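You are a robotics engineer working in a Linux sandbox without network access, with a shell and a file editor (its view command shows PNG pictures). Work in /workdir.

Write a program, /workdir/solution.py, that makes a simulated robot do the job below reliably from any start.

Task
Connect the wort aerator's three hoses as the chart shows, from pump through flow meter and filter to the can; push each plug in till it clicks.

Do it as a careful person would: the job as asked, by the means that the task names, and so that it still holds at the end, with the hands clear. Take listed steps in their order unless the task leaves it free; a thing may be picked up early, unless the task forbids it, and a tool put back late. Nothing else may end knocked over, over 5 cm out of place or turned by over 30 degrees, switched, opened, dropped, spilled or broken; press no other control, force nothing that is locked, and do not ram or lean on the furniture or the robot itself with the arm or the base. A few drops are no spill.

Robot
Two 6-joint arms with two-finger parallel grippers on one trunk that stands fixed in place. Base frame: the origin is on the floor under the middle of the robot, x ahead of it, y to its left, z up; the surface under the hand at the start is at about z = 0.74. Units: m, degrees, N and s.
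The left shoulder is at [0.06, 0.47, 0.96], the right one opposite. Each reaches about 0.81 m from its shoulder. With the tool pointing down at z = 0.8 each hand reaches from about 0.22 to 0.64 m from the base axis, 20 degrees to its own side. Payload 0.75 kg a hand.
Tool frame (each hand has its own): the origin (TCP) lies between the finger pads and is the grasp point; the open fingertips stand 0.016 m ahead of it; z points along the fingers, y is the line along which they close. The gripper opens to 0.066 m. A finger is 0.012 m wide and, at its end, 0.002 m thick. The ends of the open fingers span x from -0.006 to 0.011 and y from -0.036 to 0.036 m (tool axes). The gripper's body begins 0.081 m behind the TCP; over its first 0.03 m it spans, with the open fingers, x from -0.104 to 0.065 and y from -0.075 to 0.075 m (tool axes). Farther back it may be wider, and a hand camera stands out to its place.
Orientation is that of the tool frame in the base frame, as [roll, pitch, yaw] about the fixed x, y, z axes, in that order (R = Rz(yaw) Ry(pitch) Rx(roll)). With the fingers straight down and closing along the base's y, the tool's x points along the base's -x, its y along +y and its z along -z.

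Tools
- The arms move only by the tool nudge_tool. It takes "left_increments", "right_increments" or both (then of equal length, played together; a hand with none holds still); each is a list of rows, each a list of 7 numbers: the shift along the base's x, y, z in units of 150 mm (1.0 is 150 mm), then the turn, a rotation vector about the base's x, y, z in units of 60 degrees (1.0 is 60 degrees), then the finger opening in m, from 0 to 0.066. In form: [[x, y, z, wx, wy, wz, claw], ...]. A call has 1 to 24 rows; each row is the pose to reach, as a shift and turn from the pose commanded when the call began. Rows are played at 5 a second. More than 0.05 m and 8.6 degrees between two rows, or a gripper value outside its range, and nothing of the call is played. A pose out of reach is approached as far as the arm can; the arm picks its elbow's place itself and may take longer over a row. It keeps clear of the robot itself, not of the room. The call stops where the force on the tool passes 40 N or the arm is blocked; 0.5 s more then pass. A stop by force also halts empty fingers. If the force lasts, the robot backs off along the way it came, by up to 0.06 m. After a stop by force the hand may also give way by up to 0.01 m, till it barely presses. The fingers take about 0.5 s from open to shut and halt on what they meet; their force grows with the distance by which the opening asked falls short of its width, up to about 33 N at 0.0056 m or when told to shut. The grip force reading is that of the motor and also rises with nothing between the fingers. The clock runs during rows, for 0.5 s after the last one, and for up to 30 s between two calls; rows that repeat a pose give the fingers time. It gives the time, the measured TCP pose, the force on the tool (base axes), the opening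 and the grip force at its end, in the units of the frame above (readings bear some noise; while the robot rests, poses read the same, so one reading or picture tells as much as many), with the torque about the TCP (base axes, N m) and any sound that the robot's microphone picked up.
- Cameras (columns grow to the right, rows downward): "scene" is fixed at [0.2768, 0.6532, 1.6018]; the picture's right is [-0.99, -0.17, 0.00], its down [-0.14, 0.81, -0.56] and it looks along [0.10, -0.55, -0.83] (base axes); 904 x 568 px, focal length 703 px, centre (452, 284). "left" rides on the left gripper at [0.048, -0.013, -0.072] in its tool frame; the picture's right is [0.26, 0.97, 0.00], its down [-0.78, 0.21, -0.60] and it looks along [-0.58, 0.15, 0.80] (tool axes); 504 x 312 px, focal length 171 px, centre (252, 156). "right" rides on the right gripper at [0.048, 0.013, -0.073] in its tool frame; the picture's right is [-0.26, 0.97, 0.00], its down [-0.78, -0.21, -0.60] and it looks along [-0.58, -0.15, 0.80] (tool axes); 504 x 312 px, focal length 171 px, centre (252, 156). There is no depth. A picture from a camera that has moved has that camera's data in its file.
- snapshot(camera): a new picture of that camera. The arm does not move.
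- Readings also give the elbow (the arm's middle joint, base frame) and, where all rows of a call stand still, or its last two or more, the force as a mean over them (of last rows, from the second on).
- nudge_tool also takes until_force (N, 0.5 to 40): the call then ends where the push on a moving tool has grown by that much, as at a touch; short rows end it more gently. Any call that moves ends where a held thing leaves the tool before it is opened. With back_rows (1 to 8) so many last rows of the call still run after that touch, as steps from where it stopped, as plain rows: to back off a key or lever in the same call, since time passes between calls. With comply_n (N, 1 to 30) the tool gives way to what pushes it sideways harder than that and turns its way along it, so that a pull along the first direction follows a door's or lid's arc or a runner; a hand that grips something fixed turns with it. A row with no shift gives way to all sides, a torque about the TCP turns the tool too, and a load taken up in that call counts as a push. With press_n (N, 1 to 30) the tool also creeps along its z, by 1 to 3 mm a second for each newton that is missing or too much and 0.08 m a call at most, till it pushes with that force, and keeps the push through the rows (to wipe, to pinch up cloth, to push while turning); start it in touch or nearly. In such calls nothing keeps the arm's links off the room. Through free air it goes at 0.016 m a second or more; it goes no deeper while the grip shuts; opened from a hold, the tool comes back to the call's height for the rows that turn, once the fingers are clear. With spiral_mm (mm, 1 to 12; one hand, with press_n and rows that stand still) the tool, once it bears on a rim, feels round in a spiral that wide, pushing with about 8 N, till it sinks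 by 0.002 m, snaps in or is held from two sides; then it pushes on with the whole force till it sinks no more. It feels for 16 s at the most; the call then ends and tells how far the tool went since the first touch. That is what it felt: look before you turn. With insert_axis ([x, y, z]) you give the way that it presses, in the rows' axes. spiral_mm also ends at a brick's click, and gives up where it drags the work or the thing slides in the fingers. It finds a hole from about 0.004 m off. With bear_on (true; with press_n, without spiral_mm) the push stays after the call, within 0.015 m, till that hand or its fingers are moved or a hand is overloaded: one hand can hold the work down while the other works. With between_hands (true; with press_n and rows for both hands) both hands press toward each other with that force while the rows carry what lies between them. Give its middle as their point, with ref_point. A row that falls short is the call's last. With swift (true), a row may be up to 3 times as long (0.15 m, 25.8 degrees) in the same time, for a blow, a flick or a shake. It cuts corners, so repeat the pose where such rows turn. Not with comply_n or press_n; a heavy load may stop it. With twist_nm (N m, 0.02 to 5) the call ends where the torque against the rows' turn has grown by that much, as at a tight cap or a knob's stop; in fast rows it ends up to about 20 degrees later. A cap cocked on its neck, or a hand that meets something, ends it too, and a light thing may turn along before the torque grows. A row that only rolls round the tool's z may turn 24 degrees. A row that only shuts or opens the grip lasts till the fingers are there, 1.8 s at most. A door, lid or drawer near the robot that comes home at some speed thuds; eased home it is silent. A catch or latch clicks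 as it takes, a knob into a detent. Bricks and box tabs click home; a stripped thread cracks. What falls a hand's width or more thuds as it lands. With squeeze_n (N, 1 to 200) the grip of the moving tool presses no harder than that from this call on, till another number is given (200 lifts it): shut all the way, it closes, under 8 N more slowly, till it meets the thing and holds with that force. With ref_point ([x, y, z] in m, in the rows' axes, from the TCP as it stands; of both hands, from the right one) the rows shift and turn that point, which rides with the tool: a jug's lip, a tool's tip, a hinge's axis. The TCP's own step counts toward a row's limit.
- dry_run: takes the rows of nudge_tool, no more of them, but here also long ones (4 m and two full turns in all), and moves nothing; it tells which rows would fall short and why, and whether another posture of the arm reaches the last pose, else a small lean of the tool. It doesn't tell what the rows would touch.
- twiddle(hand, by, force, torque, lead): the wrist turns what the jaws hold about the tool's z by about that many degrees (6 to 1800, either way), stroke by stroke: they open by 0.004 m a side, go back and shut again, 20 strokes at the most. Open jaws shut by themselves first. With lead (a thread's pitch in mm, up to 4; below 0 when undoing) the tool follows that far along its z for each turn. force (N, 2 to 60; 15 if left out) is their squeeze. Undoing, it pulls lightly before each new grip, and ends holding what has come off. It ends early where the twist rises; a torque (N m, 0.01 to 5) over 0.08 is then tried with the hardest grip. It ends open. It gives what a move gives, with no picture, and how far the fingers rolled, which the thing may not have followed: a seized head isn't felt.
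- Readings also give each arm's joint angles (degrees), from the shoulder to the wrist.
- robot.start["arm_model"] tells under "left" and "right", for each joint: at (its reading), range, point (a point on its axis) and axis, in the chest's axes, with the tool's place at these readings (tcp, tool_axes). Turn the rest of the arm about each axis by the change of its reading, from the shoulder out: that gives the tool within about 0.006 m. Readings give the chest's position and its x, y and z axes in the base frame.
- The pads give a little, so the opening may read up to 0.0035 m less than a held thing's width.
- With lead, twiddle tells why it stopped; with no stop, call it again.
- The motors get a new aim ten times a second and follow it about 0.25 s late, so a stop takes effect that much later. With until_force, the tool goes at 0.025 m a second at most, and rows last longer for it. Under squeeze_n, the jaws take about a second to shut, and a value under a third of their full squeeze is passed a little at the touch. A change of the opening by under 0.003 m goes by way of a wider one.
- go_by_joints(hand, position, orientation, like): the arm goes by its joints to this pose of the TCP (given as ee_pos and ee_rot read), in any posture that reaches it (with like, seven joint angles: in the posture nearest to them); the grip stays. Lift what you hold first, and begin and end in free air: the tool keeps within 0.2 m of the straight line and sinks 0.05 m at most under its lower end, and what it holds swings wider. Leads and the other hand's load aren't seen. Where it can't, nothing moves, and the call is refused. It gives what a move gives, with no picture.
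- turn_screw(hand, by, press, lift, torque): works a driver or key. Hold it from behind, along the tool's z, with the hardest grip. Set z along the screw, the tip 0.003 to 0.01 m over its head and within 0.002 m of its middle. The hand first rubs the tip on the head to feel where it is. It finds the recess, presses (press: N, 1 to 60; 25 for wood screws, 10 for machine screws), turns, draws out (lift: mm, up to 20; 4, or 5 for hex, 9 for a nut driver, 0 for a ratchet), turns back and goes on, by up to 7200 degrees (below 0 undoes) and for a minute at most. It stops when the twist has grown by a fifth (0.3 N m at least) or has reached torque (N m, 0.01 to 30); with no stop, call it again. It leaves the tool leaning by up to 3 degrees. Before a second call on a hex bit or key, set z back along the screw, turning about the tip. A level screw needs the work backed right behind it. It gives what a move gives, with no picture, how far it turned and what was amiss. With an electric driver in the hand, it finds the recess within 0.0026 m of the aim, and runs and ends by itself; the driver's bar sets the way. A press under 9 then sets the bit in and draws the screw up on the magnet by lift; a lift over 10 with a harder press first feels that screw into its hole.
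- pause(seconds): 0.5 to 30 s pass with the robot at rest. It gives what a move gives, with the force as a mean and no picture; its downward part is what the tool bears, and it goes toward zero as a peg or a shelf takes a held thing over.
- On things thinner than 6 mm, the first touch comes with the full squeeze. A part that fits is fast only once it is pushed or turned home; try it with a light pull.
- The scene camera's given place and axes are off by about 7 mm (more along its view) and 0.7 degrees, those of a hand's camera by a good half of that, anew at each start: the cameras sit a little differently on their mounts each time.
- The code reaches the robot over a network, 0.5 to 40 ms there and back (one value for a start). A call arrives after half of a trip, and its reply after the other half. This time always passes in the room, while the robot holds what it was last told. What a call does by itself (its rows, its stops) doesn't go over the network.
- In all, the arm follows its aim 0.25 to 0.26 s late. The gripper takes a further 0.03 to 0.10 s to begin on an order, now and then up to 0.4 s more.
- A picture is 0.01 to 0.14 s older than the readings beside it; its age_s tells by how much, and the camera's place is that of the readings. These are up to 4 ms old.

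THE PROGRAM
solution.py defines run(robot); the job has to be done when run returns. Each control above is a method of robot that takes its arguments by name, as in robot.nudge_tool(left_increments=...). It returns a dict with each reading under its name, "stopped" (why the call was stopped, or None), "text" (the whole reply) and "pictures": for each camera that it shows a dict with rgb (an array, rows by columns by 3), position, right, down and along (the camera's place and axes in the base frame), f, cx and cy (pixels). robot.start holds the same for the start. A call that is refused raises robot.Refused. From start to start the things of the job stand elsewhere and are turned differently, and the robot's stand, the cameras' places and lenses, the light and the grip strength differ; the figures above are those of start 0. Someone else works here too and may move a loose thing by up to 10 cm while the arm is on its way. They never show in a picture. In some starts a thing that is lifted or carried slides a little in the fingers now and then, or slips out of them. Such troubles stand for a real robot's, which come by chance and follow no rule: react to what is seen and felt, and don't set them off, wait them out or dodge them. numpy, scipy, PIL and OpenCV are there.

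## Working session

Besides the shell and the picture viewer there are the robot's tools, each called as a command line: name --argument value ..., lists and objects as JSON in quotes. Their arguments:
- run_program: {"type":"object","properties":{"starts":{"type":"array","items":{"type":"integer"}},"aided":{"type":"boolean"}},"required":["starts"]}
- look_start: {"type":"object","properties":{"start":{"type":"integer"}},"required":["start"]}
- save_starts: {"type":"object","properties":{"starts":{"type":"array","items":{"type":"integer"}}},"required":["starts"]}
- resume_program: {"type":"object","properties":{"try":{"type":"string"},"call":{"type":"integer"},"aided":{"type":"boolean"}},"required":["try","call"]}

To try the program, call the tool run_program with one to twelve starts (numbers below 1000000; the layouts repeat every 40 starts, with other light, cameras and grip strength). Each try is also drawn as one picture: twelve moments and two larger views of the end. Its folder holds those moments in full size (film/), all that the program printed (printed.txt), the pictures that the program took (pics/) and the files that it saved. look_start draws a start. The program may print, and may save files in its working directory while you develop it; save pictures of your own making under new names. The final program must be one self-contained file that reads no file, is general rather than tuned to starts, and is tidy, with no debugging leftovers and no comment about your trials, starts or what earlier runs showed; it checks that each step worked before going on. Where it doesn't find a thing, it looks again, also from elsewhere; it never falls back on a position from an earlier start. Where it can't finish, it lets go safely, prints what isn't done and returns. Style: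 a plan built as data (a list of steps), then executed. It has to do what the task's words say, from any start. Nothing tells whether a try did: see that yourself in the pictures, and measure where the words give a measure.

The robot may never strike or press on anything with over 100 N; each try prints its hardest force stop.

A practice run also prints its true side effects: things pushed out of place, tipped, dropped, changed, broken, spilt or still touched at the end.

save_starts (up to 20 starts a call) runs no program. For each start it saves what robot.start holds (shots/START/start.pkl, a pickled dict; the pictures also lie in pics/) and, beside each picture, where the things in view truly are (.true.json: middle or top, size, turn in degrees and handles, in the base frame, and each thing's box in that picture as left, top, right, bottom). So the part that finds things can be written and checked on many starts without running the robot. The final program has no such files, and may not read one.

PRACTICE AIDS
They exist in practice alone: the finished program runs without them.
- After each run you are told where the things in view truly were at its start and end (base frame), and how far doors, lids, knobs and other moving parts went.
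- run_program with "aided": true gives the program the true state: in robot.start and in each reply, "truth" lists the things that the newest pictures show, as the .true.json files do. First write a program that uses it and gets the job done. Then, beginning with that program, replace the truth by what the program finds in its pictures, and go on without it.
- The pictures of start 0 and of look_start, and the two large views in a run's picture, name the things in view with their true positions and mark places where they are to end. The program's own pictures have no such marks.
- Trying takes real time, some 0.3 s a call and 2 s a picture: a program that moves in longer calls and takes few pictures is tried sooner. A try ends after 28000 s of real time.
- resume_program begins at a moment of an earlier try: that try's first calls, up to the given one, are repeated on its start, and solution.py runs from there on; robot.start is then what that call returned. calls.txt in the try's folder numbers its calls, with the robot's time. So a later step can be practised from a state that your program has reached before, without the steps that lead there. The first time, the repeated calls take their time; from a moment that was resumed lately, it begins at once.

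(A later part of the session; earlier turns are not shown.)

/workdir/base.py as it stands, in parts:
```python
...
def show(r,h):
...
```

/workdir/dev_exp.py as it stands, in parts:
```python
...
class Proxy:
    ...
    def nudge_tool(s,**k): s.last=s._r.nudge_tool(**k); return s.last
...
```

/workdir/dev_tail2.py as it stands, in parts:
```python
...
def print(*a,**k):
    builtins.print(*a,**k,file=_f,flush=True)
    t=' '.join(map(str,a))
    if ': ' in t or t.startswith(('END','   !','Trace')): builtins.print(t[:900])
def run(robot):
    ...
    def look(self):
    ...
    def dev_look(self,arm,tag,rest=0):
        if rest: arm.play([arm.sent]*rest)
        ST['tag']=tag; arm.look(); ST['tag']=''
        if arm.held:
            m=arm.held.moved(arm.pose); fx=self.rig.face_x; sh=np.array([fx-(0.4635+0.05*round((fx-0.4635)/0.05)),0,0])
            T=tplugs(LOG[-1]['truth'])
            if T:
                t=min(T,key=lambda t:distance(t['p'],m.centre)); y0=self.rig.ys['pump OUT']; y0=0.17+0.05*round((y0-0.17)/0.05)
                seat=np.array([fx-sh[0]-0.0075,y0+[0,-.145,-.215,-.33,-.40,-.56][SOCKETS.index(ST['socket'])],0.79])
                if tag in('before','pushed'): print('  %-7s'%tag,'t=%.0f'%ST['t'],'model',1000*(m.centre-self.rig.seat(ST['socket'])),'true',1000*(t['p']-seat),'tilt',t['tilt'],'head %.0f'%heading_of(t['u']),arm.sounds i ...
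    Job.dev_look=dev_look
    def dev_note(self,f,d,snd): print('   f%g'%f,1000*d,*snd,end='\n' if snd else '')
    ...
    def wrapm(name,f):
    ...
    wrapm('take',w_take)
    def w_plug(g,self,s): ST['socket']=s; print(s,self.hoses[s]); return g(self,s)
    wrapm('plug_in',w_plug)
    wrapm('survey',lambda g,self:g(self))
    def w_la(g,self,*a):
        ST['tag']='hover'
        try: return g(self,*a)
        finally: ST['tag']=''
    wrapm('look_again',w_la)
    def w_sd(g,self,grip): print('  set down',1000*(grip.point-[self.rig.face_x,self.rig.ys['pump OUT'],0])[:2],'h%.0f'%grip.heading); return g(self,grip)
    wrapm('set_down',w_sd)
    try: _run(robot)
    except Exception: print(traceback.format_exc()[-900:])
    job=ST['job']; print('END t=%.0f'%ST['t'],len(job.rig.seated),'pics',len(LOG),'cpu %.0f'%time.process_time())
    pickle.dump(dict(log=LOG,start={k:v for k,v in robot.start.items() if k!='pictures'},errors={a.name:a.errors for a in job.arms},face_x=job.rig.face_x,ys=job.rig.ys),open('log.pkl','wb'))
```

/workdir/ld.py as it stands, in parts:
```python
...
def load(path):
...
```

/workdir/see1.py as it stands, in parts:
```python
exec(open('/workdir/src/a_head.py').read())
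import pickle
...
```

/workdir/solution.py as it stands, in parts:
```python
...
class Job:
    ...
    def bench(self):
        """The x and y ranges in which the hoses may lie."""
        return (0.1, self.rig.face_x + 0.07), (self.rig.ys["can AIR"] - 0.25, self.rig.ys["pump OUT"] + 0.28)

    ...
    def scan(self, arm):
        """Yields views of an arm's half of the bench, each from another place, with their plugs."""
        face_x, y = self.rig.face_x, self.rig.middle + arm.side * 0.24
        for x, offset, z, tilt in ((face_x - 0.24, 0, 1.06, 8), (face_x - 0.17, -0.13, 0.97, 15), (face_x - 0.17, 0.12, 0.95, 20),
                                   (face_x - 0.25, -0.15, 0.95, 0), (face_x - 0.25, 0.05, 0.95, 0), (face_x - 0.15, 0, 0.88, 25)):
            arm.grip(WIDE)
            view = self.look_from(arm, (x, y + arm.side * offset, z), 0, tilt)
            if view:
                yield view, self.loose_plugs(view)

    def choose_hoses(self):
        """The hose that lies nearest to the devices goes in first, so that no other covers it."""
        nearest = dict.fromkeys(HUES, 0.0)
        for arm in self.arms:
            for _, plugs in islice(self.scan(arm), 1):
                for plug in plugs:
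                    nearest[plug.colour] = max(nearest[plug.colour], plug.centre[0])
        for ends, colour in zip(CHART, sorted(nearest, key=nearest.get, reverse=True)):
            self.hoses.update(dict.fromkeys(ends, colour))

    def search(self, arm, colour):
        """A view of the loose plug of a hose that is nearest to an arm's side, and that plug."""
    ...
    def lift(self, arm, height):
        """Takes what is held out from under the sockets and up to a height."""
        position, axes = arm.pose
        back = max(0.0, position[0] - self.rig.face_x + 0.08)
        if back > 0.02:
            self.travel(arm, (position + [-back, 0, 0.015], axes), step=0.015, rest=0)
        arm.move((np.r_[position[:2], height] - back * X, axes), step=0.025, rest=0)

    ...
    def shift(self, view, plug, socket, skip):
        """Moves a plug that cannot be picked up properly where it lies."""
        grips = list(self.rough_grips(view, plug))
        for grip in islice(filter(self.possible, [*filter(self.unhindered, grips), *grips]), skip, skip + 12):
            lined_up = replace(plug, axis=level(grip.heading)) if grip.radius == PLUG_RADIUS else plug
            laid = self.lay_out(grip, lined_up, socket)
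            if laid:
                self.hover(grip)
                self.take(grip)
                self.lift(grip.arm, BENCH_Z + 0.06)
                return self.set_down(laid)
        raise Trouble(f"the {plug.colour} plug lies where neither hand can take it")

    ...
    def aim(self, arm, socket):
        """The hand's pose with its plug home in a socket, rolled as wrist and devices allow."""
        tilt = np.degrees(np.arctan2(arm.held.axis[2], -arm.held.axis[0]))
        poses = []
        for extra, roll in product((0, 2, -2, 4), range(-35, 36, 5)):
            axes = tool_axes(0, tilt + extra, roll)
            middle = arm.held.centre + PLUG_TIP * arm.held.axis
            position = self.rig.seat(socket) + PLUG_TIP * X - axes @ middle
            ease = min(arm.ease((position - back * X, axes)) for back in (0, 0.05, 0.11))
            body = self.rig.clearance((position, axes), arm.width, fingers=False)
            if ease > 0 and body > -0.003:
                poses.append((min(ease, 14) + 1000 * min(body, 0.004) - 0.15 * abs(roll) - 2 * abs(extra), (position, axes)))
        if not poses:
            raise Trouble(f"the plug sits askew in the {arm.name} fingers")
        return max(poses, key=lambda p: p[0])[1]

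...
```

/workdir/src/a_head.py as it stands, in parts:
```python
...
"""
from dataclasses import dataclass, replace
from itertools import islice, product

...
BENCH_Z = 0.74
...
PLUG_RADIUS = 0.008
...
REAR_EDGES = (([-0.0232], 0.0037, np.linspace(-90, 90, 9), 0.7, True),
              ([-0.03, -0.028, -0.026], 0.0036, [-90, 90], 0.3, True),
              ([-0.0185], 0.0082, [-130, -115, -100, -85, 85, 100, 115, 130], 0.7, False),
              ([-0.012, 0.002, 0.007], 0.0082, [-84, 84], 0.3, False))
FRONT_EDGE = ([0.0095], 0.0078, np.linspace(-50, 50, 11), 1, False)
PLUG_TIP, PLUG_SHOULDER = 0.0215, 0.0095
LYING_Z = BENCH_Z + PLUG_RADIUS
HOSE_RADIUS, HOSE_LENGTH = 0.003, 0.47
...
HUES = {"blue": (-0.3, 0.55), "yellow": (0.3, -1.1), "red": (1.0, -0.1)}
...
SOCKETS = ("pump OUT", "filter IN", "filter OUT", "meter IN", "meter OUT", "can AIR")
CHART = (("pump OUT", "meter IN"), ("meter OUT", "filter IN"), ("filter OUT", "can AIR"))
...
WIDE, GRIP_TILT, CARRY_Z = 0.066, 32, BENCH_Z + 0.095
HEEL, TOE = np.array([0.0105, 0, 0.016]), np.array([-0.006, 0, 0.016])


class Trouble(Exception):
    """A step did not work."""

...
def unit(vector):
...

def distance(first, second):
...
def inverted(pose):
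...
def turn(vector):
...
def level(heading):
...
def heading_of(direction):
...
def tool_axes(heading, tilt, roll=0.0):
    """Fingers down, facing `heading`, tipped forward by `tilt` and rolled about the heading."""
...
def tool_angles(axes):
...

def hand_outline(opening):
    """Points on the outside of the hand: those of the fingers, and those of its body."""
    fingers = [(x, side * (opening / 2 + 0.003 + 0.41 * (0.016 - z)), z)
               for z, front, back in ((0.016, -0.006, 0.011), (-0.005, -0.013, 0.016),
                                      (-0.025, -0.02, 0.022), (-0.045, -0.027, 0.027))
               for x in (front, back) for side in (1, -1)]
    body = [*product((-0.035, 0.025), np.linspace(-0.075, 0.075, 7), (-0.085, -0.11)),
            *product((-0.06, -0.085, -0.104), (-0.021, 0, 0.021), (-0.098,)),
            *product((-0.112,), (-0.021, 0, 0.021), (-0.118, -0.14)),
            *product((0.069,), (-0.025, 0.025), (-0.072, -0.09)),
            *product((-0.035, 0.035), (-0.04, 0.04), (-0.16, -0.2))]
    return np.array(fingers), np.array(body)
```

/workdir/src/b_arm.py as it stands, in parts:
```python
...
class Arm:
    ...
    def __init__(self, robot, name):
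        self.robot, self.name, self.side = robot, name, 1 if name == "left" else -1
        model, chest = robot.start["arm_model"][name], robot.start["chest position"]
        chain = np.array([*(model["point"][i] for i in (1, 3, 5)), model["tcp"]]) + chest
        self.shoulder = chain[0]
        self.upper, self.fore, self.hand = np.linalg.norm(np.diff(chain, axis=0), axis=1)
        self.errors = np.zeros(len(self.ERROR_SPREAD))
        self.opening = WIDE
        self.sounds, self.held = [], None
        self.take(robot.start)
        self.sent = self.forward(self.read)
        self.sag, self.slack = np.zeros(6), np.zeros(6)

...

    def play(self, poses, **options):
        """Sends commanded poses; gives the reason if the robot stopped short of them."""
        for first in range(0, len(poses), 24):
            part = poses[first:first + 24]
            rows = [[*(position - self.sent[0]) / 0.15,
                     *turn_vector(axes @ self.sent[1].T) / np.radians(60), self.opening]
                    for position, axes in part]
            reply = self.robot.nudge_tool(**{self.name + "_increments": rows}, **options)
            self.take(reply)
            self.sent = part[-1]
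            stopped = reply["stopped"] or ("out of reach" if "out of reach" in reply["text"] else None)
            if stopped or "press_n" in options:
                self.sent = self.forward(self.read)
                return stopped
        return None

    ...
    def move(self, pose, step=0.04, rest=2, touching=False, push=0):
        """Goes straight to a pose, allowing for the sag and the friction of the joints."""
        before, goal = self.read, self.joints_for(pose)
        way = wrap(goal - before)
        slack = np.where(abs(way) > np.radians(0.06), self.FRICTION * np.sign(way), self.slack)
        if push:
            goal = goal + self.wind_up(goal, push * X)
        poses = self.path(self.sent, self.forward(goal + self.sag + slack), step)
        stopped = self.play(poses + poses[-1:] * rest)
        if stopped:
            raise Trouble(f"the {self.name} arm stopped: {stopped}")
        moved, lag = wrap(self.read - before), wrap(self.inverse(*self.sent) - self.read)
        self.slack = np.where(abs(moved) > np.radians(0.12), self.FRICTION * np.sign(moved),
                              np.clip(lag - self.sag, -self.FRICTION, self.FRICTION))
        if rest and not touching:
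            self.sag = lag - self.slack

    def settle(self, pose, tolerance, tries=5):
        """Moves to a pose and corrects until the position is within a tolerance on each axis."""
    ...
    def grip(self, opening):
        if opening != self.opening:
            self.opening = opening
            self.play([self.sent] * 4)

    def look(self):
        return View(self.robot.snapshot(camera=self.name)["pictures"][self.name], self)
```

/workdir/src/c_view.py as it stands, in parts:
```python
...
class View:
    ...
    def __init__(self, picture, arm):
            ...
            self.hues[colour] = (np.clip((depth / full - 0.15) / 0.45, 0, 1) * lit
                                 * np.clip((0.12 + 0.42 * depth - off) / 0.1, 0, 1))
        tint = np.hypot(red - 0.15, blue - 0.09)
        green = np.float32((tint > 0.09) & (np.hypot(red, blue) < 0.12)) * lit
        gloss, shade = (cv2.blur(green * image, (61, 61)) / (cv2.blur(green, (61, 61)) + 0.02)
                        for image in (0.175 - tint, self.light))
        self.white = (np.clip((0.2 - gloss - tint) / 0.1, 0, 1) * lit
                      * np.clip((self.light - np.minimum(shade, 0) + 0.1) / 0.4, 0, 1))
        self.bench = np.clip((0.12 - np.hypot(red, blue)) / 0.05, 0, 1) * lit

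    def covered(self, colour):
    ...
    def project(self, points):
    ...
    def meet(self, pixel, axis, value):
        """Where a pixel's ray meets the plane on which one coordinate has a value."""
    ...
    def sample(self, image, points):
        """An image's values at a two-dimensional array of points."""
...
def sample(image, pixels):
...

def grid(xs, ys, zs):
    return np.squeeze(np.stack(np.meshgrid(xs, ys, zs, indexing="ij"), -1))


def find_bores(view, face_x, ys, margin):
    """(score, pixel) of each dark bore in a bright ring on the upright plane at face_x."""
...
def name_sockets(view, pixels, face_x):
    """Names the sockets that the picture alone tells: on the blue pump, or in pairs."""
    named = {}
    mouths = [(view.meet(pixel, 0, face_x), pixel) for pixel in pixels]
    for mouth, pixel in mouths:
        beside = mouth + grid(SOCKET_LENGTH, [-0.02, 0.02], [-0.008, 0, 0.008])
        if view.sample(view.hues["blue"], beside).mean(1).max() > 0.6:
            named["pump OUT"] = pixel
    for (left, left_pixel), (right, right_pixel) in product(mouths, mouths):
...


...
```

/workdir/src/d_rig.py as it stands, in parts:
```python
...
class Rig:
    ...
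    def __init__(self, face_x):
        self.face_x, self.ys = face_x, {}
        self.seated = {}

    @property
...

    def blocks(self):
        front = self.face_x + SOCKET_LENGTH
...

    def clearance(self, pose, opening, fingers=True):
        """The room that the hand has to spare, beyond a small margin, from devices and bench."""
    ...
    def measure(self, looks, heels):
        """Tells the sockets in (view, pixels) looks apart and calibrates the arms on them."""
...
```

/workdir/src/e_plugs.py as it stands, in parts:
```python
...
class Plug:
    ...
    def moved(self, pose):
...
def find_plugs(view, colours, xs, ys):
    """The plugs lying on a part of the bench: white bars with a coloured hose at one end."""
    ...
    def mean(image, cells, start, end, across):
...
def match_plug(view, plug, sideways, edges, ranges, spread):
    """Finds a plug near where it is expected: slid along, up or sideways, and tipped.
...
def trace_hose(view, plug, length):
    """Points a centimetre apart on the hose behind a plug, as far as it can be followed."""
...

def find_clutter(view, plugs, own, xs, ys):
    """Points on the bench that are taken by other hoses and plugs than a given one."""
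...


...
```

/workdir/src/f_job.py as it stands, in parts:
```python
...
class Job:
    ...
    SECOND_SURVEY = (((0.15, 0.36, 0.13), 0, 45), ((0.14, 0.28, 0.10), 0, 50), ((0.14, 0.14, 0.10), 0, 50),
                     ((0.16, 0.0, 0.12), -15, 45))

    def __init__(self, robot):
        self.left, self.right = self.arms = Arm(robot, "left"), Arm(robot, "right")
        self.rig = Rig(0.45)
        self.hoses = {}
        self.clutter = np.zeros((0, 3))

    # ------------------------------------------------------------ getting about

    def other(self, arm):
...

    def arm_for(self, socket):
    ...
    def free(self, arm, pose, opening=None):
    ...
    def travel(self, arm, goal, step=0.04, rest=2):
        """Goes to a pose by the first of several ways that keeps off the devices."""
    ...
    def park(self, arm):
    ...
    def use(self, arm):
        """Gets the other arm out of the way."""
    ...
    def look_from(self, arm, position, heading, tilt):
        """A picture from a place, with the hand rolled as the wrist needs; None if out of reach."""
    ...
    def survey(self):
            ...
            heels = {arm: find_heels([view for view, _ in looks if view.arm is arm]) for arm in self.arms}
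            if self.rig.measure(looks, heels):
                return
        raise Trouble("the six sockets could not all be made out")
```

```bash
cd /workdir && cp -r src src_v1 && python - <<'E'
s=open('src/a_head.py').read()
s=s.replace("from dataclasses import dataclass, replace\n","from contextlib import suppress\nfrom dataclasses import dataclass, replace\n")
s=s.replace("""HEEL, TOE = np.array([0.0105, 0, 0.016]), np.array([-0.006, 0, 0.016])
""","""HEEL, TOE = np.array([0.0105, 0, 0.016]), np.array([-0.006, 0, 0.016])
PALM = np.array([-0.016, 0, -0.082])
# Down at the bench, the robot's own platform keeps the palm ahead of this x.
PLATFORM_X = 0.258
""")
old=s[s.index("def hand_outline"):]
new='''def finger_direction(axes):
    """The way down between the fingers, whatever the hand's tilt."""
    heading, _, roll = tool_angles(axes)
    return tool_axes(heading, 0, roll)[:, 2]


def grid(xs, ys, zs):
    return np.squeeze(np.stack(np.meshgrid(xs, ys, zs, indexing="ij"), -1))


def hand_outline(opening):
    """Points on the outside of the hand: those of the fingers, and those of its body."""
    width, thickness, length = grid(np.linspace(0, 1, 4), [-1, 0, 1], np.linspace(0, 0.084, 8)).reshape(-1, 3).T
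    finger = np.transpose([-0.006 - 0.33 * length + width * (0.017 + 0.55 * length),
                           opening / 2 + (thickness + 1) / 2 * (0.003 + 0.41 * length), 0.016 - length])
    body = [*product((-0.035, 0.025), np.linspace(-0.075, 0.075, 7), (-0.085, -0.11)),
            *product((-0.06, -0.085, -0.104), (-0.021, 0, 0.021), (-0.098,)),
            *product((-0.112,), (-0.021, 0, 0.021), (-0.118, -0.14)),
            *product((0.069,), (-0.025, 0.025), (-0.072, -0.09)),
            *product((-0.035, 0.035), (-0.04, 0.04), (-0.16, -0.2))]
    return np.concatenate([finger, finger * [1, -1, 1]]), np.array(body)
'''
s=s.replace(old,new); open('src/a_head.py','w').write(s)

s=open('src/c_view.py').read()
s=s.replace('''def grid(xs, ys, zs):
    return np.squeeze(np.stack(np.meshgrid(xs, ys, zs, indexing="ij"), -1))


''','').replace("        self.bench = np.clip((0.12 - np.hypot(red, blue)) / 0.05, 0, 1) * lit\n","")
open('src/c_view.py','w').write(s)

s=open('src/b_arm.py').read()
s=s.replace("        self.sounds, self.held = [], None\n","        self.sounds = []\n        self.held = None  # the plug in the fingers, in the tool frame\n        self.load = None  # the grip with which something was taken off the bench\n")
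s=s.replace('''            reply = self.robot.nudge_tool(**{self.name + "_increments": rows}, **options)
''','''            try:
                reply = self.robot.nudge_tool(**{self.name + "_increments": rows})
            except self.robot.Refused as refusal:
                return str(refusal)
''').replace("def play(self, poses, **options):","def play(self, poses):").replace('if stopped or "press_n" in options:','if stopped:')
s=s.replace('''        if opening != self.opening:
            self.opening = opening
            self.play([self.sent] * 4)
''','''        if opening != self.opening:
            self.opening = opening
            if all(self.play([self.sent] * 4) for _ in range(3)):
                raise Trouble(f"the {self.name} fingers keep being stopped")

    def shut_on(self, radius):
        self.grip(0.0)
        if not 2 * radius - 0.0035 < self.width < 2 * radius + 0.0005:
            raise Trouble(f"the {self.name} fingers shut on {1000 * self.width:.1f} mm")
''')
open('src/b_arm.py','w').write(s)

s=open('src/d_rig.py').read()
s=s.replace("        self.seated = {}\n","        self.seated = {}  # the colour of the plug in each socket that has one\n")
s=s.replace('''    def blocks(self):''','''    def anchors(self, colour):
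        """Where a hose is held by its plugs in sockets."""
        return [self.seat(socket) - 0.06 * X for socket, seated in self.seated.items() if seated == colour]

    def blocks(self):''')
open('src/d_rig.py','w').write(s)

s=open('src/e_plugs.py').read()
s=s[:s.index("def find_clutter(")]+'''def hose_points(view, colour, xs, ys):
    points = grid(np.arange(*xs, 0.002), np.arange(*ys, 0.002), BENCH_Z + 0.004)
    return points[view.sample(view.hues[colour], points) > 0.7]


def hidden_plug(view, colour, side, xs, ys):
    """Where a plug that does not show would be: past the last of its hose on one side."""
    points = hose_points(view, colour, xs, ys)
    if len(points) < 100:
        return None
    end = points[np.argsort(side * points[:, 1])[-10]]
    axis = unit(end - points[np.linalg.norm(points - end, axis=1) < 0.03].mean(0) + 1e-6 * side * Y)
    return Plug(colour, np.r_[end[:2], LYING_Z] + 0.03 * axis, axis)


@dataclass
class Sighting:
    """A loose plug as seen in a view, and the points around it that other things take up."""
    view: View
    plug: Plug
    loose: np.ndarray  # hoses and plugs that give way
    fast: np.ndarray  # hoses that are plugged in


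def is_clear(points, middle, heading, behind, ahead, aside):
    along, across = np.array([level(heading), level(heading + 90)]) @ (points - middle).T
    return not np.any((-behind < along) & (along < ahead) & (abs(across) < aside))


@dataclass
class Grip:
    """A way to take hold of a plug that lies on the bench, by its barrel or by its hose."""
    arm: Arm
    plug: Plug
    point: np.ndarray
    radius: float
    heading: float
    tilt: float
    roll: float
    opening: float

    def pose(self, raised=0.0):
        """The pose with the shut fingertips on the bench, or raised from there along the way in."""
        axes, down = tool_axes(self.heading, self.tilt, self.roll), tool_axes(self.heading, 0, self.roll)[:, 2]
        position = self.point - axes @ (HEEL + TOE) / 2
        corners = [corner + side * (self.radius + 0.001) * Y for corner in (HEEL, TOE) for side in (1, -1)]
        lowest = position[2] + np.min(corners @ axes[2])
        return position + down * (BENCH_Z + raised - lowest) / down[2], axes

    def moved_to(self, plug):
        """The same grip with the plug in another place."""
        swing = heading_of(plug.axis) - heading_of(self.plug.axis)
        point = plug.centre + turn(np.radians(swing) * Z) @ (self.point - self.plug.centre)
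        return replace(self, plug=plug, point=point, heading=self.heading + swing)

    def avoids(self, points, margin=0.0):
        """Whether the open fingers come down clear of some points on the bench."""
        lean = (0.012 + 2 * margin) * np.sin(np.radians(self.tilt))
        return is_clear(points, self.point, self.heading, 0.011 + margin + max(lean, 0),
                        0.011 + margin - min(lean, 0), self.opening / 2 + 0.003 + margin)


def barrel_grips(arm, plug, swings, rolls, tilts):
    """Grips on a plug's barrel, the straightest first. Shutting the fingers lines the plug up."""
    point = plug.centre - 0.0035 * plug.axis
    for swing, roll, tilt in sorted(product(swings, rolls, tilts), key=lambda c: np.hypot(c[0] / 12, c[1] / 9)):
        heading = heading_of(plug.axis) + swing
        lined_up = Plug(plug.colour, point + 0.0035 * level(heading), level(heading))
        for play in (0.014, 0.007):
            yield Grip(arm, lined_up, point, PLUG_RADIUS, heading, tilt, roll,
                       2 * PLUG_RADIUS + play + 0.0004 * abs(swing))


def hose_grips(arms, sighting):
    """Grips on the hose behind a plug, the nearest to the plug first."""
    trail = trace_hose(sighting.view, sighting.plug, 0.26)
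    for ahead, point, behind in zip(trail[::2], trail[1::2], trail[2::2]):
        for arm, roll, tilt, swing in product(arms, (0, 12, -12, 24, -24, 36, -36), (10, 28, -15),
                                              (0, 20, -20, 180)):
            yield Grip(arm, sighting.plug, point, HOSE_RADIUS, heading_of(ahead - behind) + swing,
                       tilt, roll, 0.024)
'''
open('src/e_plugs.py','w').write(s)

s=open('src/f_job.py').read()
s=s.replace('''        self.hoses = {}
        self.clutter = np.zeros((0, 3))
''','''        self.hoses = {}  # the colour of the hose for each socket
        self.tried = {socket: [] for socket in SOCKETS}  # where its plug has been reached for
        self.allowed_gap = dict.fromkeys(SOCKETS, -np.inf)  # how far out its plug may seem to stand
''')
open('src/f_job.py','w').write(s)
E
cat > src/g_job.py <<'E'

    # ------------------------------------------------------------ finding plugs

    @property
    def bench(self):
        """The x and y ranges in which the hoses may lie."""
        return (0.1, self.rig.face_x + 0.07), (self.rig.ys["can AIR"] - 0.3, self.rig.ys["pump OUT"] + 0.33)

    def loose_plugs(self, view):
        colours = [colour for colour in HUES if len(self.rig.anchors(colour)) < 2]
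        seats = [view.meet(view.project(self.rig.seat(socket)), 2, LYING_Z) for socket in self.rig.seated]
        return [plug for plug in find_plugs(view, colours, *self.bench)
                if all(distance(plug.centre, seat) > 0.025 for seat in seats)]

    def sighting(self, view, plugs, own):
        loose = [grid(np.linspace(-0.02, 0.02, 9), (-0.007, 0, 0.007), 0).reshape(-1, 3)
                 @ [plug.axis, np.cross(Z, plug.axis), Z] + plug.centre for plug in plugs if plug is not own]
        fast = [self.rig.seat(socket) - np.outer(np.arange(0, 0.07, 0.005), X) for socket in self.rig.seated]
        for colour in HUES.keys() - {own.colour}:
            (fast if self.rig.anchors(colour) else loose).append(hose_points(view, colour, *self.bench))
        return Sighting(view, own, *(np.concatenate([np.zeros((0, 3)), *part]) for part in (loose, fast)))

    def scan(self, arm):
        """Yields views of an arm's half of the bench, each from another place, with their plugs."""
        for (back, offset, height), tilt in self.SCAN:
            arm.grip(WIDE)
            view = self.look_from(arm, (self.rig.face_x - back, self.rig.middle + arm.side * offset,
                                        BENCH_Z + height), 0, tilt)
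            if view:
                yield view, self.loose_plugs(view)

    def choose_hoses(self):
        """The hose that lies nearest to the devices goes in first, so that no other covers it."""
        nearest = dict.fromkeys(HUES, 0.0)
        for arm in self.arms:
            for _, plugs in islice(self.scan(arm), 1):
                for plug in plugs:
                    nearest[plug.colour] = max(nearest[plug.colour], plug.centre[0])
        for ends, colour in zip(CHART, sorted(nearest, key=nearest.get, reverse=True)):
            self.hoses.update(dict.fromkeys(ends, colour))

    def search(self, socket):
        """Sights the loose plug of a socket's hose that is nearest to it; None if none shows."""
        arm, colour, found = self.arm_for(socket), self.hoses[socket], []
        for scout in (arm, self.other(arm)):
            for view, plugs in self.scan(scout):
                found += [(view, plugs, plug) for plug in plugs if plug.colour == colour]
                if found:
                    view, plugs, plug = max(found, key=lambda f: arm.side * f[2].centre[1])
                    on_this_side = arm.side * (plug.centre[1] - self.rig.middle) > 0
                    if on_this_side or scout is not arm or self.rig.anchors(colour):
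                        return self.sighting(view, plugs, plug)
        return None

    def look_again(self, arm, earlier):
        """A close look at a plug that has been sighted from farther off."""
        view, sought = arm.look(), earlier.plug
        plugs = self.loose_plugs(view)
        same = [p for p in plugs if p.colour == sought.colour and distance(p.centre, sought.centre) < 0.15]
        if not same:
            raise Trouble(f"the {sought.colour} plug is no longer where it was")
        now = self.sighting(view, plugs, min(same, key=lambda p: distance(p.centre, sought.centre)))
        farther = np.linalg.norm(earlier.loose - now.plug.centre, axis=1) > 0.04
        return replace(now, loose=np.concatenate([earlier.loose[farther], now.loose]),
                       fast=earlier.fast)

    # ------------------------------------------------------------ taking hold

    def possible(self, grip):
        position, axes = grip.pose()
        return ((position + axes @ PALM)[0] > PLATFORM_X
                and all(self.free(grip.arm, grip.pose(raised), grip.opening) for raised in (0, 0.025, 0.05)))

    def tries_at(self, socket, point):
        return sum(distance(point, tried) < 0.015 for tried in self.tried[socket])

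    def working_grip(self, socket, sighting):
        """A grip with which the plug can be pushed home. Loose hoses are avoided at first."""
        grips = barrel_grips(self.arm_for(socket), sighting.plug,
                             range(-32, 33, 8), range(-18, 19, 6), [GRIP_TILT])
        crowded = len(self.tried[socket]) >= 3
        return next((grip for grip in grips
                     if self.tries_at(socket, grip.point) < 2 and grip.avoids(sighting.fast, 0.006)
                     and (grip.avoids(sighting.loose) or crowded and grip.opening < 0.03)
                     and self.possible(grip)), None)

    def hover(self, grip):
        arm = grip.arm
        self.use(arm)
        position, axes = grip.pose(0.05)
        above = position + 0.04 * Z, axes
        arm.opening = grip.opening
        if distance(arm.pose[0], position) > 0.04 and self.free(arm, above, grip.opening):
            self.travel(arm, above, rest=0)
        self.travel(arm, (position, axes))

    def take(self, grip):
        arm = grip.arm
        arm.load, arm.opening = grip, grip.opening
        arm.settle(grip.pose(0.02), 0.0012, tries=3)
        arm.move(grip.pose(-0.003), step=0.012, rest=1, touching=True)
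        if arm.pose[0][2] > grip.pose(0.0065)[0][2]:
            raise Trouble(f"the {arm.name} fingers came down on something")
        arm.shut_on(grip.radius)
        held = grip.plug.moved(inverted(arm.pose))
        arm.held = Plug(held.colour, held.centre * [1, 0, 1], unit(held.axis * [1, 0, 1]))

    def lift(self, arm, height):
        """Takes what is held out from under the sockets and up to a height."""
        position, axes = arm.pose
        back = max(0.0, position[0] - self.rig.face_x + 0.08)
        if back > 0.02:
            self.travel(arm, (position + [-back, 0, 0.015], axes), step=0.015, rest=0)
        self.travel(arm, (np.r_[position[:2], height] - back * X, axes), step=0.025, rest=0)

    def set_down(self, grip):
        self.travel(grip.arm, grip.pose(0.05), step=0.025, rest=1)
        grip.arm.move(grip.pose(0.002), step=0.02, rest=1, touching=True)
        self.let_go(grip.arm)

    def let_go(self, arm):
        """Opens the fingers and draws them off upward."""
        arm.grip(arm.opening or min(arm.load.opening if arm.load else WIDE, 0.03))
        arm.held = arm.load = None
        position, axes = arm.pose
        away = -finger_direction(axes) - 0.2 * axes[:, 2]
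        arm.move((position + 0.025 * away, axes), step=0.02, rest=0)
        arm.move((position + 0.045 * away + 0.02 * Z, axes), rest=0)

    # ------------------------------------------------------------ moving a plug to a better place

    def free_places(self, socket, sighting):
        """Places in front of a socket where its plug is easily picked up, the handiest first."""
        arm, plug, places = self.arm_for(socket), sighting.plug, []
        least = min(0.03 + 0.012 * len(self.tried[socket]), 0.09)
        taken = np.concatenate([sighting.loose, sighting.fast])
        for back, aside, heading in product(np.arange(0.07, 0.21, 0.02), np.arange(-0.08, 0.25, 0.02),
                                            (0, 25, 50, 75)):
            centre = np.array([self.rig.face_x - back, self.rig.ys[socket] + arm.side * aside, LYING_Z])
            place = Plug(plug.colour, centre, level(arm.side * heading))
            grips = barrel_grips(arm, place, [0], [0, 10, -10], [GRIP_TILT])
            if (distance(centre, plug.centre) > least
                    and all(distance(centre, a) < HOSE_LENGTH - 0.09 for a in self.rig.anchors(plug.colour))
                    and any(arm.ease(g.pose()) > 6 and self.possible(g) for g in islice(grips, 0, None, 2))):
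                room = np.linalg.norm(taken - centre, axis=1).min(initial=0.045)
                places.append((distance(centre, plug.centre) + 0.08 * distance(place.axis, plug.axis)
                               - 6 * room, place))
        return [place for _, place in sorted(places, key=lambda p: p[0])]

    def shift(self, socket, sighting, seen=True):
        """Moves a plug that cannot be picked up properly where it lies."""
        arms = sorted(self.arms, key=lambda arm: distance(arm.shoulder, sighting.plug.centre))
        grips = [grip for arm in arms if seen for grip in barrel_grips(
            arm, sighting.plug, (0, 15, -15, 30, -30), (0, 12, -12, 24, -24), (10, 28, -15))]
        grips = [grip for grip in (*grips, *hose_grips(arms, sighting)) if grip.avoids(sighting.fast, 0.008)]
        grips.sort(key=lambda grip: self.tries_at(socket, grip.point) + 1.5 * (not grip.avoids(sighting.loose)))
        places = self.free_places(socket, sighting)
        for count in (12, 100):
            for grip in islice(filter(self.possible, grips), 30):
                laid = next(filter(self.possible, map(grip.moved_to, places[:count])), None)
                if laid:
                    self.tried[socket].append(grip.point)
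                    self.hover(grip)
                    self.take(grip)
                    self.lift(grip.arm, BENCH_Z + 0.06)
                    return self.set_down(laid)
        self.tried[socket].append(sighting.plug.centre + Z)
        raise Trouble(f"the {sighting.plug.colour} plug lies where neither hand can take it")

    def draw_into_sight(self, socket):
        """Pulls at the hose of a plug that does not show."""
        arm = self.arm_for(socket)
        for view, plugs in self.scan(arm):
            plug = hidden_plug(view, self.hoses[socket], arm.side, (0.1, self.rig.face_x), self.bench[1])
            if plug:
                return self.shift(socket, self.sighting(view, plugs, plug), seen=False)
        raise Trouble(f"the {self.hoses[socket]} hose is not in sight")

    def pick_up(self, socket):
        """Takes up the plug for a socket, or else moves it; tells whether it is held."""
        sighting = self.search(socket)
        if not sighting:
            self.draw_into_sight(socket)
            return False
        grip = self.working_grip(socket, sighting)
        for _ in range(3):
            if not grip:
                break
            try:
                self.hover(grip)
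                sighting = self.look_again(grip.arm, sighting)
            except Trouble:
                self.tried[socket].append(grip.point)
                raise
            planned, grip = grip, self.working_grip(socket, sighting)
            if grip and distance(grip.point, planned.point) < 0.02:
                self.tried[socket].append(grip.point)
                self.take(grip)
                self.lift(grip.arm, CARRY_Z)
                return True
        self.shift(socket, sighting)
        return False

    # ------------------------------------------------------------ plugging in

    def aim(self, arm, socket):
        """The hand's pose with its plug home in a socket, rolled as wrist and devices allow."""
        tilt = np.degrees(np.arctan2(arm.held.axis[2], -arm.held.axis[0]))
        poses = []
        for extra, roll in product((0, 2, -2, 4), range(-35, 36, 5)):
            axes = tool_axes(0, tilt + extra, roll)
            position = self.rig.seat(socket) + PLUG_TIP * X - axes @ (arm.held.centre + PLUG_TIP * arm.held.axis)
            ease = min(arm.ease((position - back * X, axes)) for back in (0, 0.05, 0.11))
            room = self.rig.clearance((position, axes), arm.width, fingers=False)
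            if ease > 0 and room > -0.003:
                merit = min(ease, 14) + 1000 * min(room, 0.004) - 0.15 * abs(roll) - 2 * abs(extra)
                poses.append((merit, (position, axes)))
        if not poses:
            raise Trouble(f"the plug sits askew in the {arm.name} fingers")
        return max(poses, key=lambda p: p[0])[1]

    def measure_held(self, arm, socket):
        """Looks, in front of a socket, at how the plug sits in the fingers: it may have slid."""
        position, axes = self.aim(arm, socket)
        _, tilt, roll = tool_angles(axes)
        gate = position + [-0.11, 0, 0.005], tool_axes(0, tilt - 8, roll)
        if distance(arm.pose[0][1:], position[1:]) > 0.03:
            self.travel(arm, (np.r_[gate[0][:2], CARRY_Z], gate[1]), step=0.025, rest=0)
        arm.move(gate, step=0.025)
        view = arm.look()
        seen, shown = match_plug(view, arm.held.moved(view.hand), view.hand[1][:, 1], (*REAR_EDGES, FRONT_EDGE),
                                 ((0.009, 0.006, 0, 0.42), (13, 21, 1, 33)), (0.003, 0.001, 0.0004, 0.06))
        self.dev_held(arm, seen, shown)
        if shown[0] < 0.2:
            raise Trouble(f"the plug does not show in the {arm.name} fingers")
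        arm.held = seen.moved(inverted(view.hand))

    def press(self, arm, socket, seated):
        """Pushes the held plug ever harder toward its seat; tells whether it has entered."""
        position, axes = seated
        arm.sounds.clear()
        with suppress(Trouble):
            if arm.pose[0][0] < position[0] - 0.012:
                arm.move((position - 0.010 * X, axes), step=0.005, rest=1, touching=True, push=0.3)
            for force in (1.5, 3, 4.5, 6, 7.5):
                ahead = np.r_[arm.pose[0][0] + 0.004, position[1:]]
                arm.move((ahead, axes), step=0.01, touching=True, push=force)
                short = position - arm.pose[0]
                self.dev_note(force, -short, arm.sounds)
                on_rim = force >= 3 and short[0] > 0.0105
                if "snap" in arm.sounds or on_rim or short[0] < -0.008 or np.linalg.norm(short[1:]) > 0.006:
                    break
        entered = "snap" in arm.sounds or arm.pose[0][0] > position[0] - 0.007
        if "snap" in arm.sounds:
            self.allowed_gap[socket] = 0.003
        if entered:
            self.dev_look(arm, "pushed")
            self.rig.seated[socket], arm.held = arm.held.colour, None
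            arm.move(arm.pose, step=0.02, rest=1, touching=True)
        return entered

    def insert(self, socket):
        """Tries the likeliest places of the socket's bore in turn until the held plug goes in."""
        arm = self.arm_for(socket)
        offsets = grid(0, *[np.arange(-0.006, 0.0061, 0.0005)] * 2).reshape(-1, 3)
        catches = np.linalg.norm(offsets[:, None] - offsets, axis=2) < 0.0018
        chance = np.exp(-np.sum(offsets ** 2, axis=1) / (2 * 0.002 ** 2))
        for _ in range(7):
            self.measure_held(arm, socket)
            position, axes = self.aim(arm, socket)
            target = position + offsets[np.argmax(catches @ chance)]
            arm.move((target - 0.05 * X, axes), step=0.025)
            for back in (0.03, 0.021, 0.0185, 0.016):
                arm.move((target - back * X, axes), step=0.02, rest=1)
                if back < 0.03 and distance(arm.pose[0][1:], target[1:]) < 0.001:
                    break
            tried = (arm.pose[0] - position) * [0, 1, 1]
            self.dev_look(arm, "before")
            if self.press(arm, socket, (target, axes)):
                return self.let_go(arm)
            chance *= 1 - 0.7 * np.exp(-(np.linalg.norm(offsets - tried, axis=1) / 0.002) ** 4)
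            arm.move((np.r_[position[0] - 0.04, arm.pose[0][1:]], axes), step=0.02, rest=1, touching=True)
        raise Trouble("the plug does not find the bore")

    def gap(self, socket):
        """How far the plug in a socket is seen to stand out from its seat."""
        arm, seat = self.arm_for(socket), self.rig.seat(socket)
        for back, height, tilt in ((0.035, 0.07, 27), (0.05, 0.085, 32), (0.08, 0.06, 40)):
            view = self.look_from(arm, seat + [-back, 0, height], 0, tilt)
            if view:
                seen, shown = match_plug(view, Plug(self.rig.seated[socket], seat - 0.005 * X, X), Y, REAR_EDGES,
                                         ((0.009, 0, 0.002, 0), (19, 1, 5, 1)), (0.02, 0.0002, 0.001, 0.01))
                self.dev_gap(socket, seat[0] - seen.centre[0] - 0.0007, shown)
                if shown[0] > 0.25 and shown[3] > 0.35:
                    return seat[0] - seen.centre[0] - 0.0007
        del self.rig.seated[socket]
        self.allowed_gap[socket] = -np.inf
        raise Trouble("no plug shows in the socket")

    def push_on(self, socket, gap):
        """Takes a fresh hold of a plug that is not all the way in, and pushes again."""
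        arm = self.arm_for(socket)
        straight = next(barrel_grips(arm, Plug(self.rig.seated[socket], LYING_Z * Z, X), [0], [0], [GRIP_TILT]))
        arm.grip(straight.opening)
        arm.held = straight.plug.moved(inverted(straight.pose()))
        position, axes = self.aim(arm, socket)
        start, down = position - gap * X, finger_direction(axes)
        self.travel(arm, (start - 0.05 * down, axes))
        arm.settle((start - 0.02 * down, axes), 0.001, tries=3)
        arm.settle((start, axes), 0.0008)
        arm.shut_on(PLUG_RADIUS)
        self.allowed_gap[socket] = 0.0012
        self.press(arm, socket, (position, axes))
        self.let_go(arm)

    # ------------------------------------------------------------ steps

    def connect(self, socket):
        """Does the next thing that a socket needs; tells whether its plug is seen to be home."""
        if socket not in self.rig.seated:
            if not self.pick_up(socket):
                return False
            self.insert(socket)
        gap = self.gap(socket)
        if gap > self.allowed_gap[socket]:
            self.push_on(socket, gap)
            return False
        return True

    def recover(self):
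        """Puts back whatever is carried and takes the hands off the bench."""
        for arm in self.arms:
            with suppress(Trouble):
                if arm.held and arm.load and arm.width > 0.002:
                    self.lift(arm, max(arm.pose[0][2], BENCH_Z + 0.06))
                    self.set_down(arm.load)
            with suppress(Trouble):
                if not arm.opening or arm.pose[0][2] < CARRY_Z:
                    self.let_go(arm)

    def withdraw(self):
        for arm in self.arms:
            self.park(arm)
        return True


# ---------------------------------------------------------------- the plan

@dataclass
class Step:
    """Something to get done: `action` is tried again until it reports success."""
    name: str
    action: object
    arguments: tuple = ()
    tries: int = 3


CHART_ORDER = [socket for ends in CHART for socket in ends]
PLAN = [
    Step("find the sockets", Job.survey),
    Step("choose a hose for each link", Job.choose_hoses),
    *(Step(f"plug into {socket}", Job.connect, (socket,), 20) for socket in CHART_ORDER),
    *(Step(f"check {socket} again", Job.connect, (socket,), 12) for socket in CHART_ORDER),
    Step("take the hands away", Job.withdraw),
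]


def carry_out(job, step):
    for _ in range(step.tries):
        try:
            if step.action(job, *step.arguments):
                return True
        except Trouble as trouble:
            print(f"{step.name}: {trouble}")
            job.recover()
    return False


def run(robot):
    job = Job(robot)
    for number, step in enumerate(PLAN):
        if not carry_out(job, step):
            carry_out(job, PLAN[-1])
            print("Not done:", "; ".join(left.name for left in PLAN[number:-1] or [step]))
            return
    print("All six plugs are home.")
E
python - <<'E'
s=open('/workdir/src/g_job.py').read()
s=s.replace("""            self.hoses.update(dict.fromkeys(ends, colour))
""","""            self.hoses.update(dict.fromkeys(ends, colour))
        return True
""")
open('/workdir/src/g_job.py','w').write(s)
s=open('/workdir/src/f_job.py').read()
s=s.replace("""            if self.rig.measure(looks, heels):
                return
        raise Trouble("the six sockets could not all be made out")""","""            if self.rig.measure(looks, heels):
                return True
        raise Trouble("the six sockets could not all be made out")""")
s=s.replace("""                     ((0.16, 0.0, 0.12), -15, 45))
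""","""                     ((0.16, 0.0, 0.12), -15, 45))
    # Views of the bench: places as above, then tilt.
    SCAN = (((0.24, 0.24, 0.32), 8), ((0.17, 0.11, 0.23), 15), ((0.17, 0.36, 0.21), 20),
            ((0.25, 0.09, 0.21), 0), ((0.25, 0.29, 0.21), 0), ((0.15, 0.24, 0.14), 25))
""")
open('/workdir/src/f_job.py','w').write(s)
s=open('/workdir/dev_tail2.py').read()
s=s.replace("""    def w_plug(g,self,s): ST['socket']=s; print(s,self.hoses[s]); return g(self,s)
    wrapm('plug_in',w_plug)
    wrapm('survey',lambda g,self:g(self))
""","""    def w_plug(g,self,s):
        if ST['socket']!=s: print(s,self.hoses[s],'t=%.0f'%ST['t'])
        ST['socket']=s; return g(self,s)
    wrapm('connect',w_plug)
    wrapm('survey',lambda g,self:g(self))
    for st in PLAN: st.action=getattr(Job,st.action.__name__ if st.action.__name__!='h' else 'connect')
    def tagged(tag):
        def w(g,self,*a):
            ST['tag']=tag
            try: return g(self,*a)
            finally: ST['tag']=''
        return w
    wrapm('measure_held',tagged('gate')); wrapm('gap',tagged('gap'))
    def w_shift(g,self,s,si,seen=True): print('  shift: t=%.0f'%ST['t'],s,1000*(si.plug.centre-[self.rig.face_x,self.rig.ys['pump OUT'],0])[:2],'h%.0f'%heading_of(si.plug.axis),seen); return g(self,s,si,seen)
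    wrapm('shift',w_shift)
    def w_po(g,self,s,gap): print('  push_on: t=%.0f'%ST['t'],s,'%.1f'%(1000*gap)); return g(self,s,gap)
    wrapm('push_on',w_po)
    def dev_held(self,arm,seen,shown):
        m=arm.held.moved(arm.pose); print('  held',1000*(seen.centre-m.centre),'pitch %.1f'%np.degrees(seen.axis[2]-m.axis[2]),np.round(100*shown).astype(int))
    Job.dev_held=dev_held
    def dev_gap(self,s,gap,shown): print('  gap %.1f'%(1000*gap),np.round(100*shown).astype(int))
    Job.dev_gap=dev_gap
""")
s=s.replace("if ': ' in t or t.startswith(('END','   !','Trace')): builtins.print(t[:900])","if ': ' in t or t.startswith(('END','   !','Trace')): builtins.print(t[:900] if 'Trace' in t or 'File' in t else t[:130])")
s=s.replace("self.rig.seat(ST['socket'])),'true'","self.rig.seat(ST['socket'])),'true'")
open('/workdir/dev_tail2.py','w').write(s)
E
cat > build.sh <<'E'
cd /workdir && cat src/[a-g]_*.py dev_tail2.py > solution.py && python -c "import solution"
E
sh build.sh
```

```text
(no output)
```

run_program --starts '[1,6,9,10,14]' --aided true

```text
start 1: the program ran to its end; ended at 375 s after 249 calls; force stops 1, the hardest at 40 N; side effects: none; picture: runs/024_start1/film.png
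truly, at the start (base frame, m): yellow hose middle [0.331, 0.196, 0.746]; hose plug middle [0.339, 0.44, 0.748], turned -5.0 degrees; hose plug middle [0.458, -0.006, 0.748], turned -122.0 degrees; red hose middle [0.417, 0.008, 0.745]; hose plug middle [0.382, 0.266, 0.748], turned -13.0 degrees; hose plug middle [0.483, -0.244, 0.748], turned -169.0 degrees; blue hose middle [0.371, 0.02, 0.744]; hose plug middle [0.445, 0.263, 0.748], turned 166.0 degrees; hose plug middle [0.366, -0.233, 0.748], turned -4.0 degrees
truly, at the end (base frame, m): yellow hose middle [0.392, 0.126, 0.762]; hose plug middle [0.505, 0.225, 0.79], turned 88.0 degrees; hose plug middle [0.506, -0.03, 0.79], turned 92.0 degrees; red hose middle [0.397, 0.196, 0.763]; hose plug middle [0.506, 0.37, 0.79], turned 87.0 degrees; hose plug middle [0.506, 0.04, 0.79], turned -100.0 degrees; blue hose middle [0.401, -0.017, 0.761]; hose plug middle [0.506, 0.155, 0.79], turned 70.0 degrees
   ! 197.2 left None stopped in row 1 (left hand): the force on the tool passed its limit at 40 N (the readings are from after the
  shift: t=229 filter OUT [ -68.6 -105.9] h73 True
END t=375 6 pics 57 cpu 19

start 6: the program ran to its end; ended at 550 s after 355 calls; force stops 1, the hardest at 40 N; side effects: none; picture: runs/024_start6/film.png
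truly, at the start (base frame, m): yellow hose middle [0.427, 0.235, 0.744]; hose plug middle [0.451, 0.495, 0.748], turned 176.0 degrees; hose plug middle [0.426, -0.027, 0.748], turned -2.0 degrees; red hose middle [0.485, 0.118, 0.744]; hose plug middle [0.462, 0.378, 0.748], turned -173.0 degrees; hose plug middle [0.53, -0.14, 0.748], turned 8.0 degrees; blue hose middle [0.564, 0.137, 0.744]; hose plug middle [0.562, 0.399, 0.748], turned -178.0 degrees; hose plug middle [0.59, -0.124, 0.748], turned 3.0 degrees
truly, at the end (base frame, m): yellow hose middle [0.447, -0.015, 0.769]; hose plug middle [0.556, 0.155, 0.79], turned 72.0 degrees; hose plug middle [0.556, -0.19, 0.79], turned -96.0 degrees; red hose middle [0.433, 0.089, 0.76]; hose plug middle [0.556, 0.225, 0.79], turned 83.0 degrees; hose plug middle [0.556, -0.03, 0.79], turned 96.0 degrees; blue hose middle [0.445, 0.206, 0.765]; hose plug middle [0.556, 0.37, 0.79], turned 87.0 degrees; hose plug middle [0.556, 0.04, 0.79], turned -95.0 degrees
  shift: t=58 pump OUT [-3. 27.] h95 True
  shift: t=172 meter IN [   5.1 -405.6] h-66 True
plug into meter IN: the right fingers came down on something
  shift: t=195 meter IN [   5.3 -405. ] h-66 True
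  shift: t=333 filter IN [-100.8    5.1] h97 True
   ! 367.8 left None stopped in row 1 (left hand): the force on the tool passed its limit at 40 N (the readings are from after the
  shift: t=444 can AIR [-141.  -401.1] h-96 True
END t=550 6 pics 71 cpu 31

start 9: the program ran to its end; ended at 465 s after 327 calls; force stops 0; side effects: none; picture: runs/024_start9/film.png
truly, at the start (base frame, m): yellow hose middle [0.279, 0.25, 0.744]; hose plug middle [0.338, 0.504, 0.748], turned 171.0 degrees; hose plug middle [0.261, -0.009, 0.748], turned 177.0 degrees; red hose middle [0.391, 0.122, 0.744]; hose plug middle [0.394, 0.384, 0.748], turned -178.0 degrees; hose plug middle [0.412, -0.139, 0.748], turned 2.0 degrees; blue hose middle [0.31, 0.047, 0.744]; hose plug middle [0.383, 0.293, 0.748], turned -23.0 degrees; hose plug middle [0.309, -0.211, 0.748], turned -178.0 degrees
truly, at the end (base frame, m): yellow hose middle [0.347, -0.015, 0.767]; hose plug middle [0.456, 0.155, 0.79], turned -69.0 degrees; hose plug middle [0.456, -0.19, 0.789], turned -93.0 degrees; red hose middle [0.345, 0.206, 0.765]; hose plug middle [0.456, 0.37, 0.79], turned 87.0 degrees; hose plug middle [0.456, 0.04, 0.79], turned 120.0 degrees; blue hose middle [0.333, 0.094, 0.76]; hose plug middle [0.456, 0.225, 0.79], turned 41.0 degrees; hose plug middle [0.456, -0.03, 0.79], turned 119.0 degrees
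plug into pump OUT: no plug shows in the socket
plug into can AIR: the right arm stopped: out of reach
END t=465 6 pics 76 cpu 23

start 10: the program ran to its end; ended at 392 s after 277 calls; force stops 3, the hardest at 40 N; side effects: none; picture: runs/024_start10/film.png
truly, at the start (base frame, m): yellow hose middle [0.233, -0.072, 0.744]; hose plug middle [0.247, 0.19, 0.748], turned 179.0 degrees; hose plug middle [0.243, -0.333, 0.748], turned 1.0 degrees; red hose middle [0.429, 0.035, 0.744]; hose plug middle [0.467, 0.294, 0.748], turned 174.0 degrees; hose plug middle [0.413, -0.226, 0.748], turned -5.0 degrees; blue hose middle [0.36, -0.077, 0.744]; hose plug middle [0.417, 0.178, 0.748], turned 169.0 degrees; hose plug middle [0.325, -0.337, 0.748], turned -10.0 degrees
truly, at the end (base frame, m): yellow hose middle [0.347, -0.165, 0.768]; hose plug middle [0.456, 0.005, 0.79], turned -87.0 degrees; hose plug middle [0.456, -0.34, 0.79], turned -91.0 degrees; red hose middle [0.345, 0.055, 0.766]; hose plug middle [0.456, 0.22, 0.79], turned 92.0 degrees; hose plug middle [0.456, -0.11, 0.79], turned 92.0 degrees; blue hose middle [0.333, -0.056, 0.76]; hose plug middle [0.456, 0.075, 0.79], turned -77.0 degrees; hose plug middle [0.456, -0.18, 0.79], turned 95.0 degrees
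   ! 176.9 right None stopped in row 1 (right hand): the force on the tool passed its limit at 40 N (the readings are from after t
  shift: t=211 filter IN [-101.1  -22.5] h93 True
   ! 220.5 left None stopped in row 1 (left hand): the force on the tool passed its limit at 40 N (the readings are from after the
   ! 334.0 right None stopped in row 1 (right hand): the force on the tool passed its limit at 40 N (the readings are from after t
END t=392 6 pics 61 cpu 19

start 14: the program ran to its end; ended at 793 s after 570 calls; force stops 4, the hardest at 40 N; side effects: none; picture: runs/024_start14/film.png
truly, at the start (base frame, m): yellow hose middle [0.288, 0.039, 0.744]; hose plug middle [0.294, 0.3, 0.748], turned -180.0 degrees; hose plug middle [0.304, -0.223, 0.748], turned 2.0 degrees; red hose middle [0.385, -0.038, 0.744]; hose plug middle [0.396, 0.223, 0.748], turned 179.0 degrees; hose plug middle [0.395, -0.3, 0.748], turned 1.0 degrees; blue hose middle [0.484, -0.118, 0.744]; hose plug middle [0.448, 0.142, 0.748], turned -170.0 degrees; hose plug middle [0.542, -0.373, 0.748], turned 11.0 degrees; hose chart middle [0.728, 0.124, 0.898], turned -91.0 degrees
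truly, at the end (base frame, m): yellow hose middle [0.398, -0.115, 0.769]; hose plug middle [0.506, 0.055, 0.79], turned 79.0 degrees; hose plug middle [0.506, -0.29, 0.79], turned -99.0 degrees; red hose middle [0.382, -0.007, 0.76]; hose plug middle [0.506, 0.125, 0.79], turned -78.0 degrees; hose plug middle [0.506, -0.13, 0.79], turned 108.0 degrees; blue hose middle [0.395, 0.106, 0.765]; hose plug middle [0.506, 0.27, 0.79], turned -79.0 degrees; hose plug middle [0.506, -0.06, 0.79], turned -94.0 degrees
plug into pump OUT: no plug shows in the socket
plug into pump OUT: no plug shows in the socket
plug into pump OUT: no plug shows in the socket
  shift: t=275 pump OUT [-3.1 25.1] h30 True
   ! 310.9 left None stopped in row 1 (left hand): the force on the tool passed its limit at 40 N (the readings are from after the
plug into pump OUT: no plug shows in the socket
  shift: t=341 pump OUT [-13.2  24.5] h31 True
plug into pump OUT: no plug shows in the socket
  shift: t=412 pump OUT [-8.5 23.3] h12 True
   ! 426.2 left None stopped in row 1 (left hand): the force on the tool passed its limit at 40 N (the readings are from after the
   ! 434.0 left None stopped in row 1 (left hand): the force on the tool passed its limit at 40 N (the readings are from after the
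   ! 451.1 left None stopped in row 1 (left hand): the force on the tool passed its limit at 40 N (the readings are from after the
  shift: t=606 filter IN [-116.9  -44.3] h101 True
END t=793 6 pics 120 cpu 50
```

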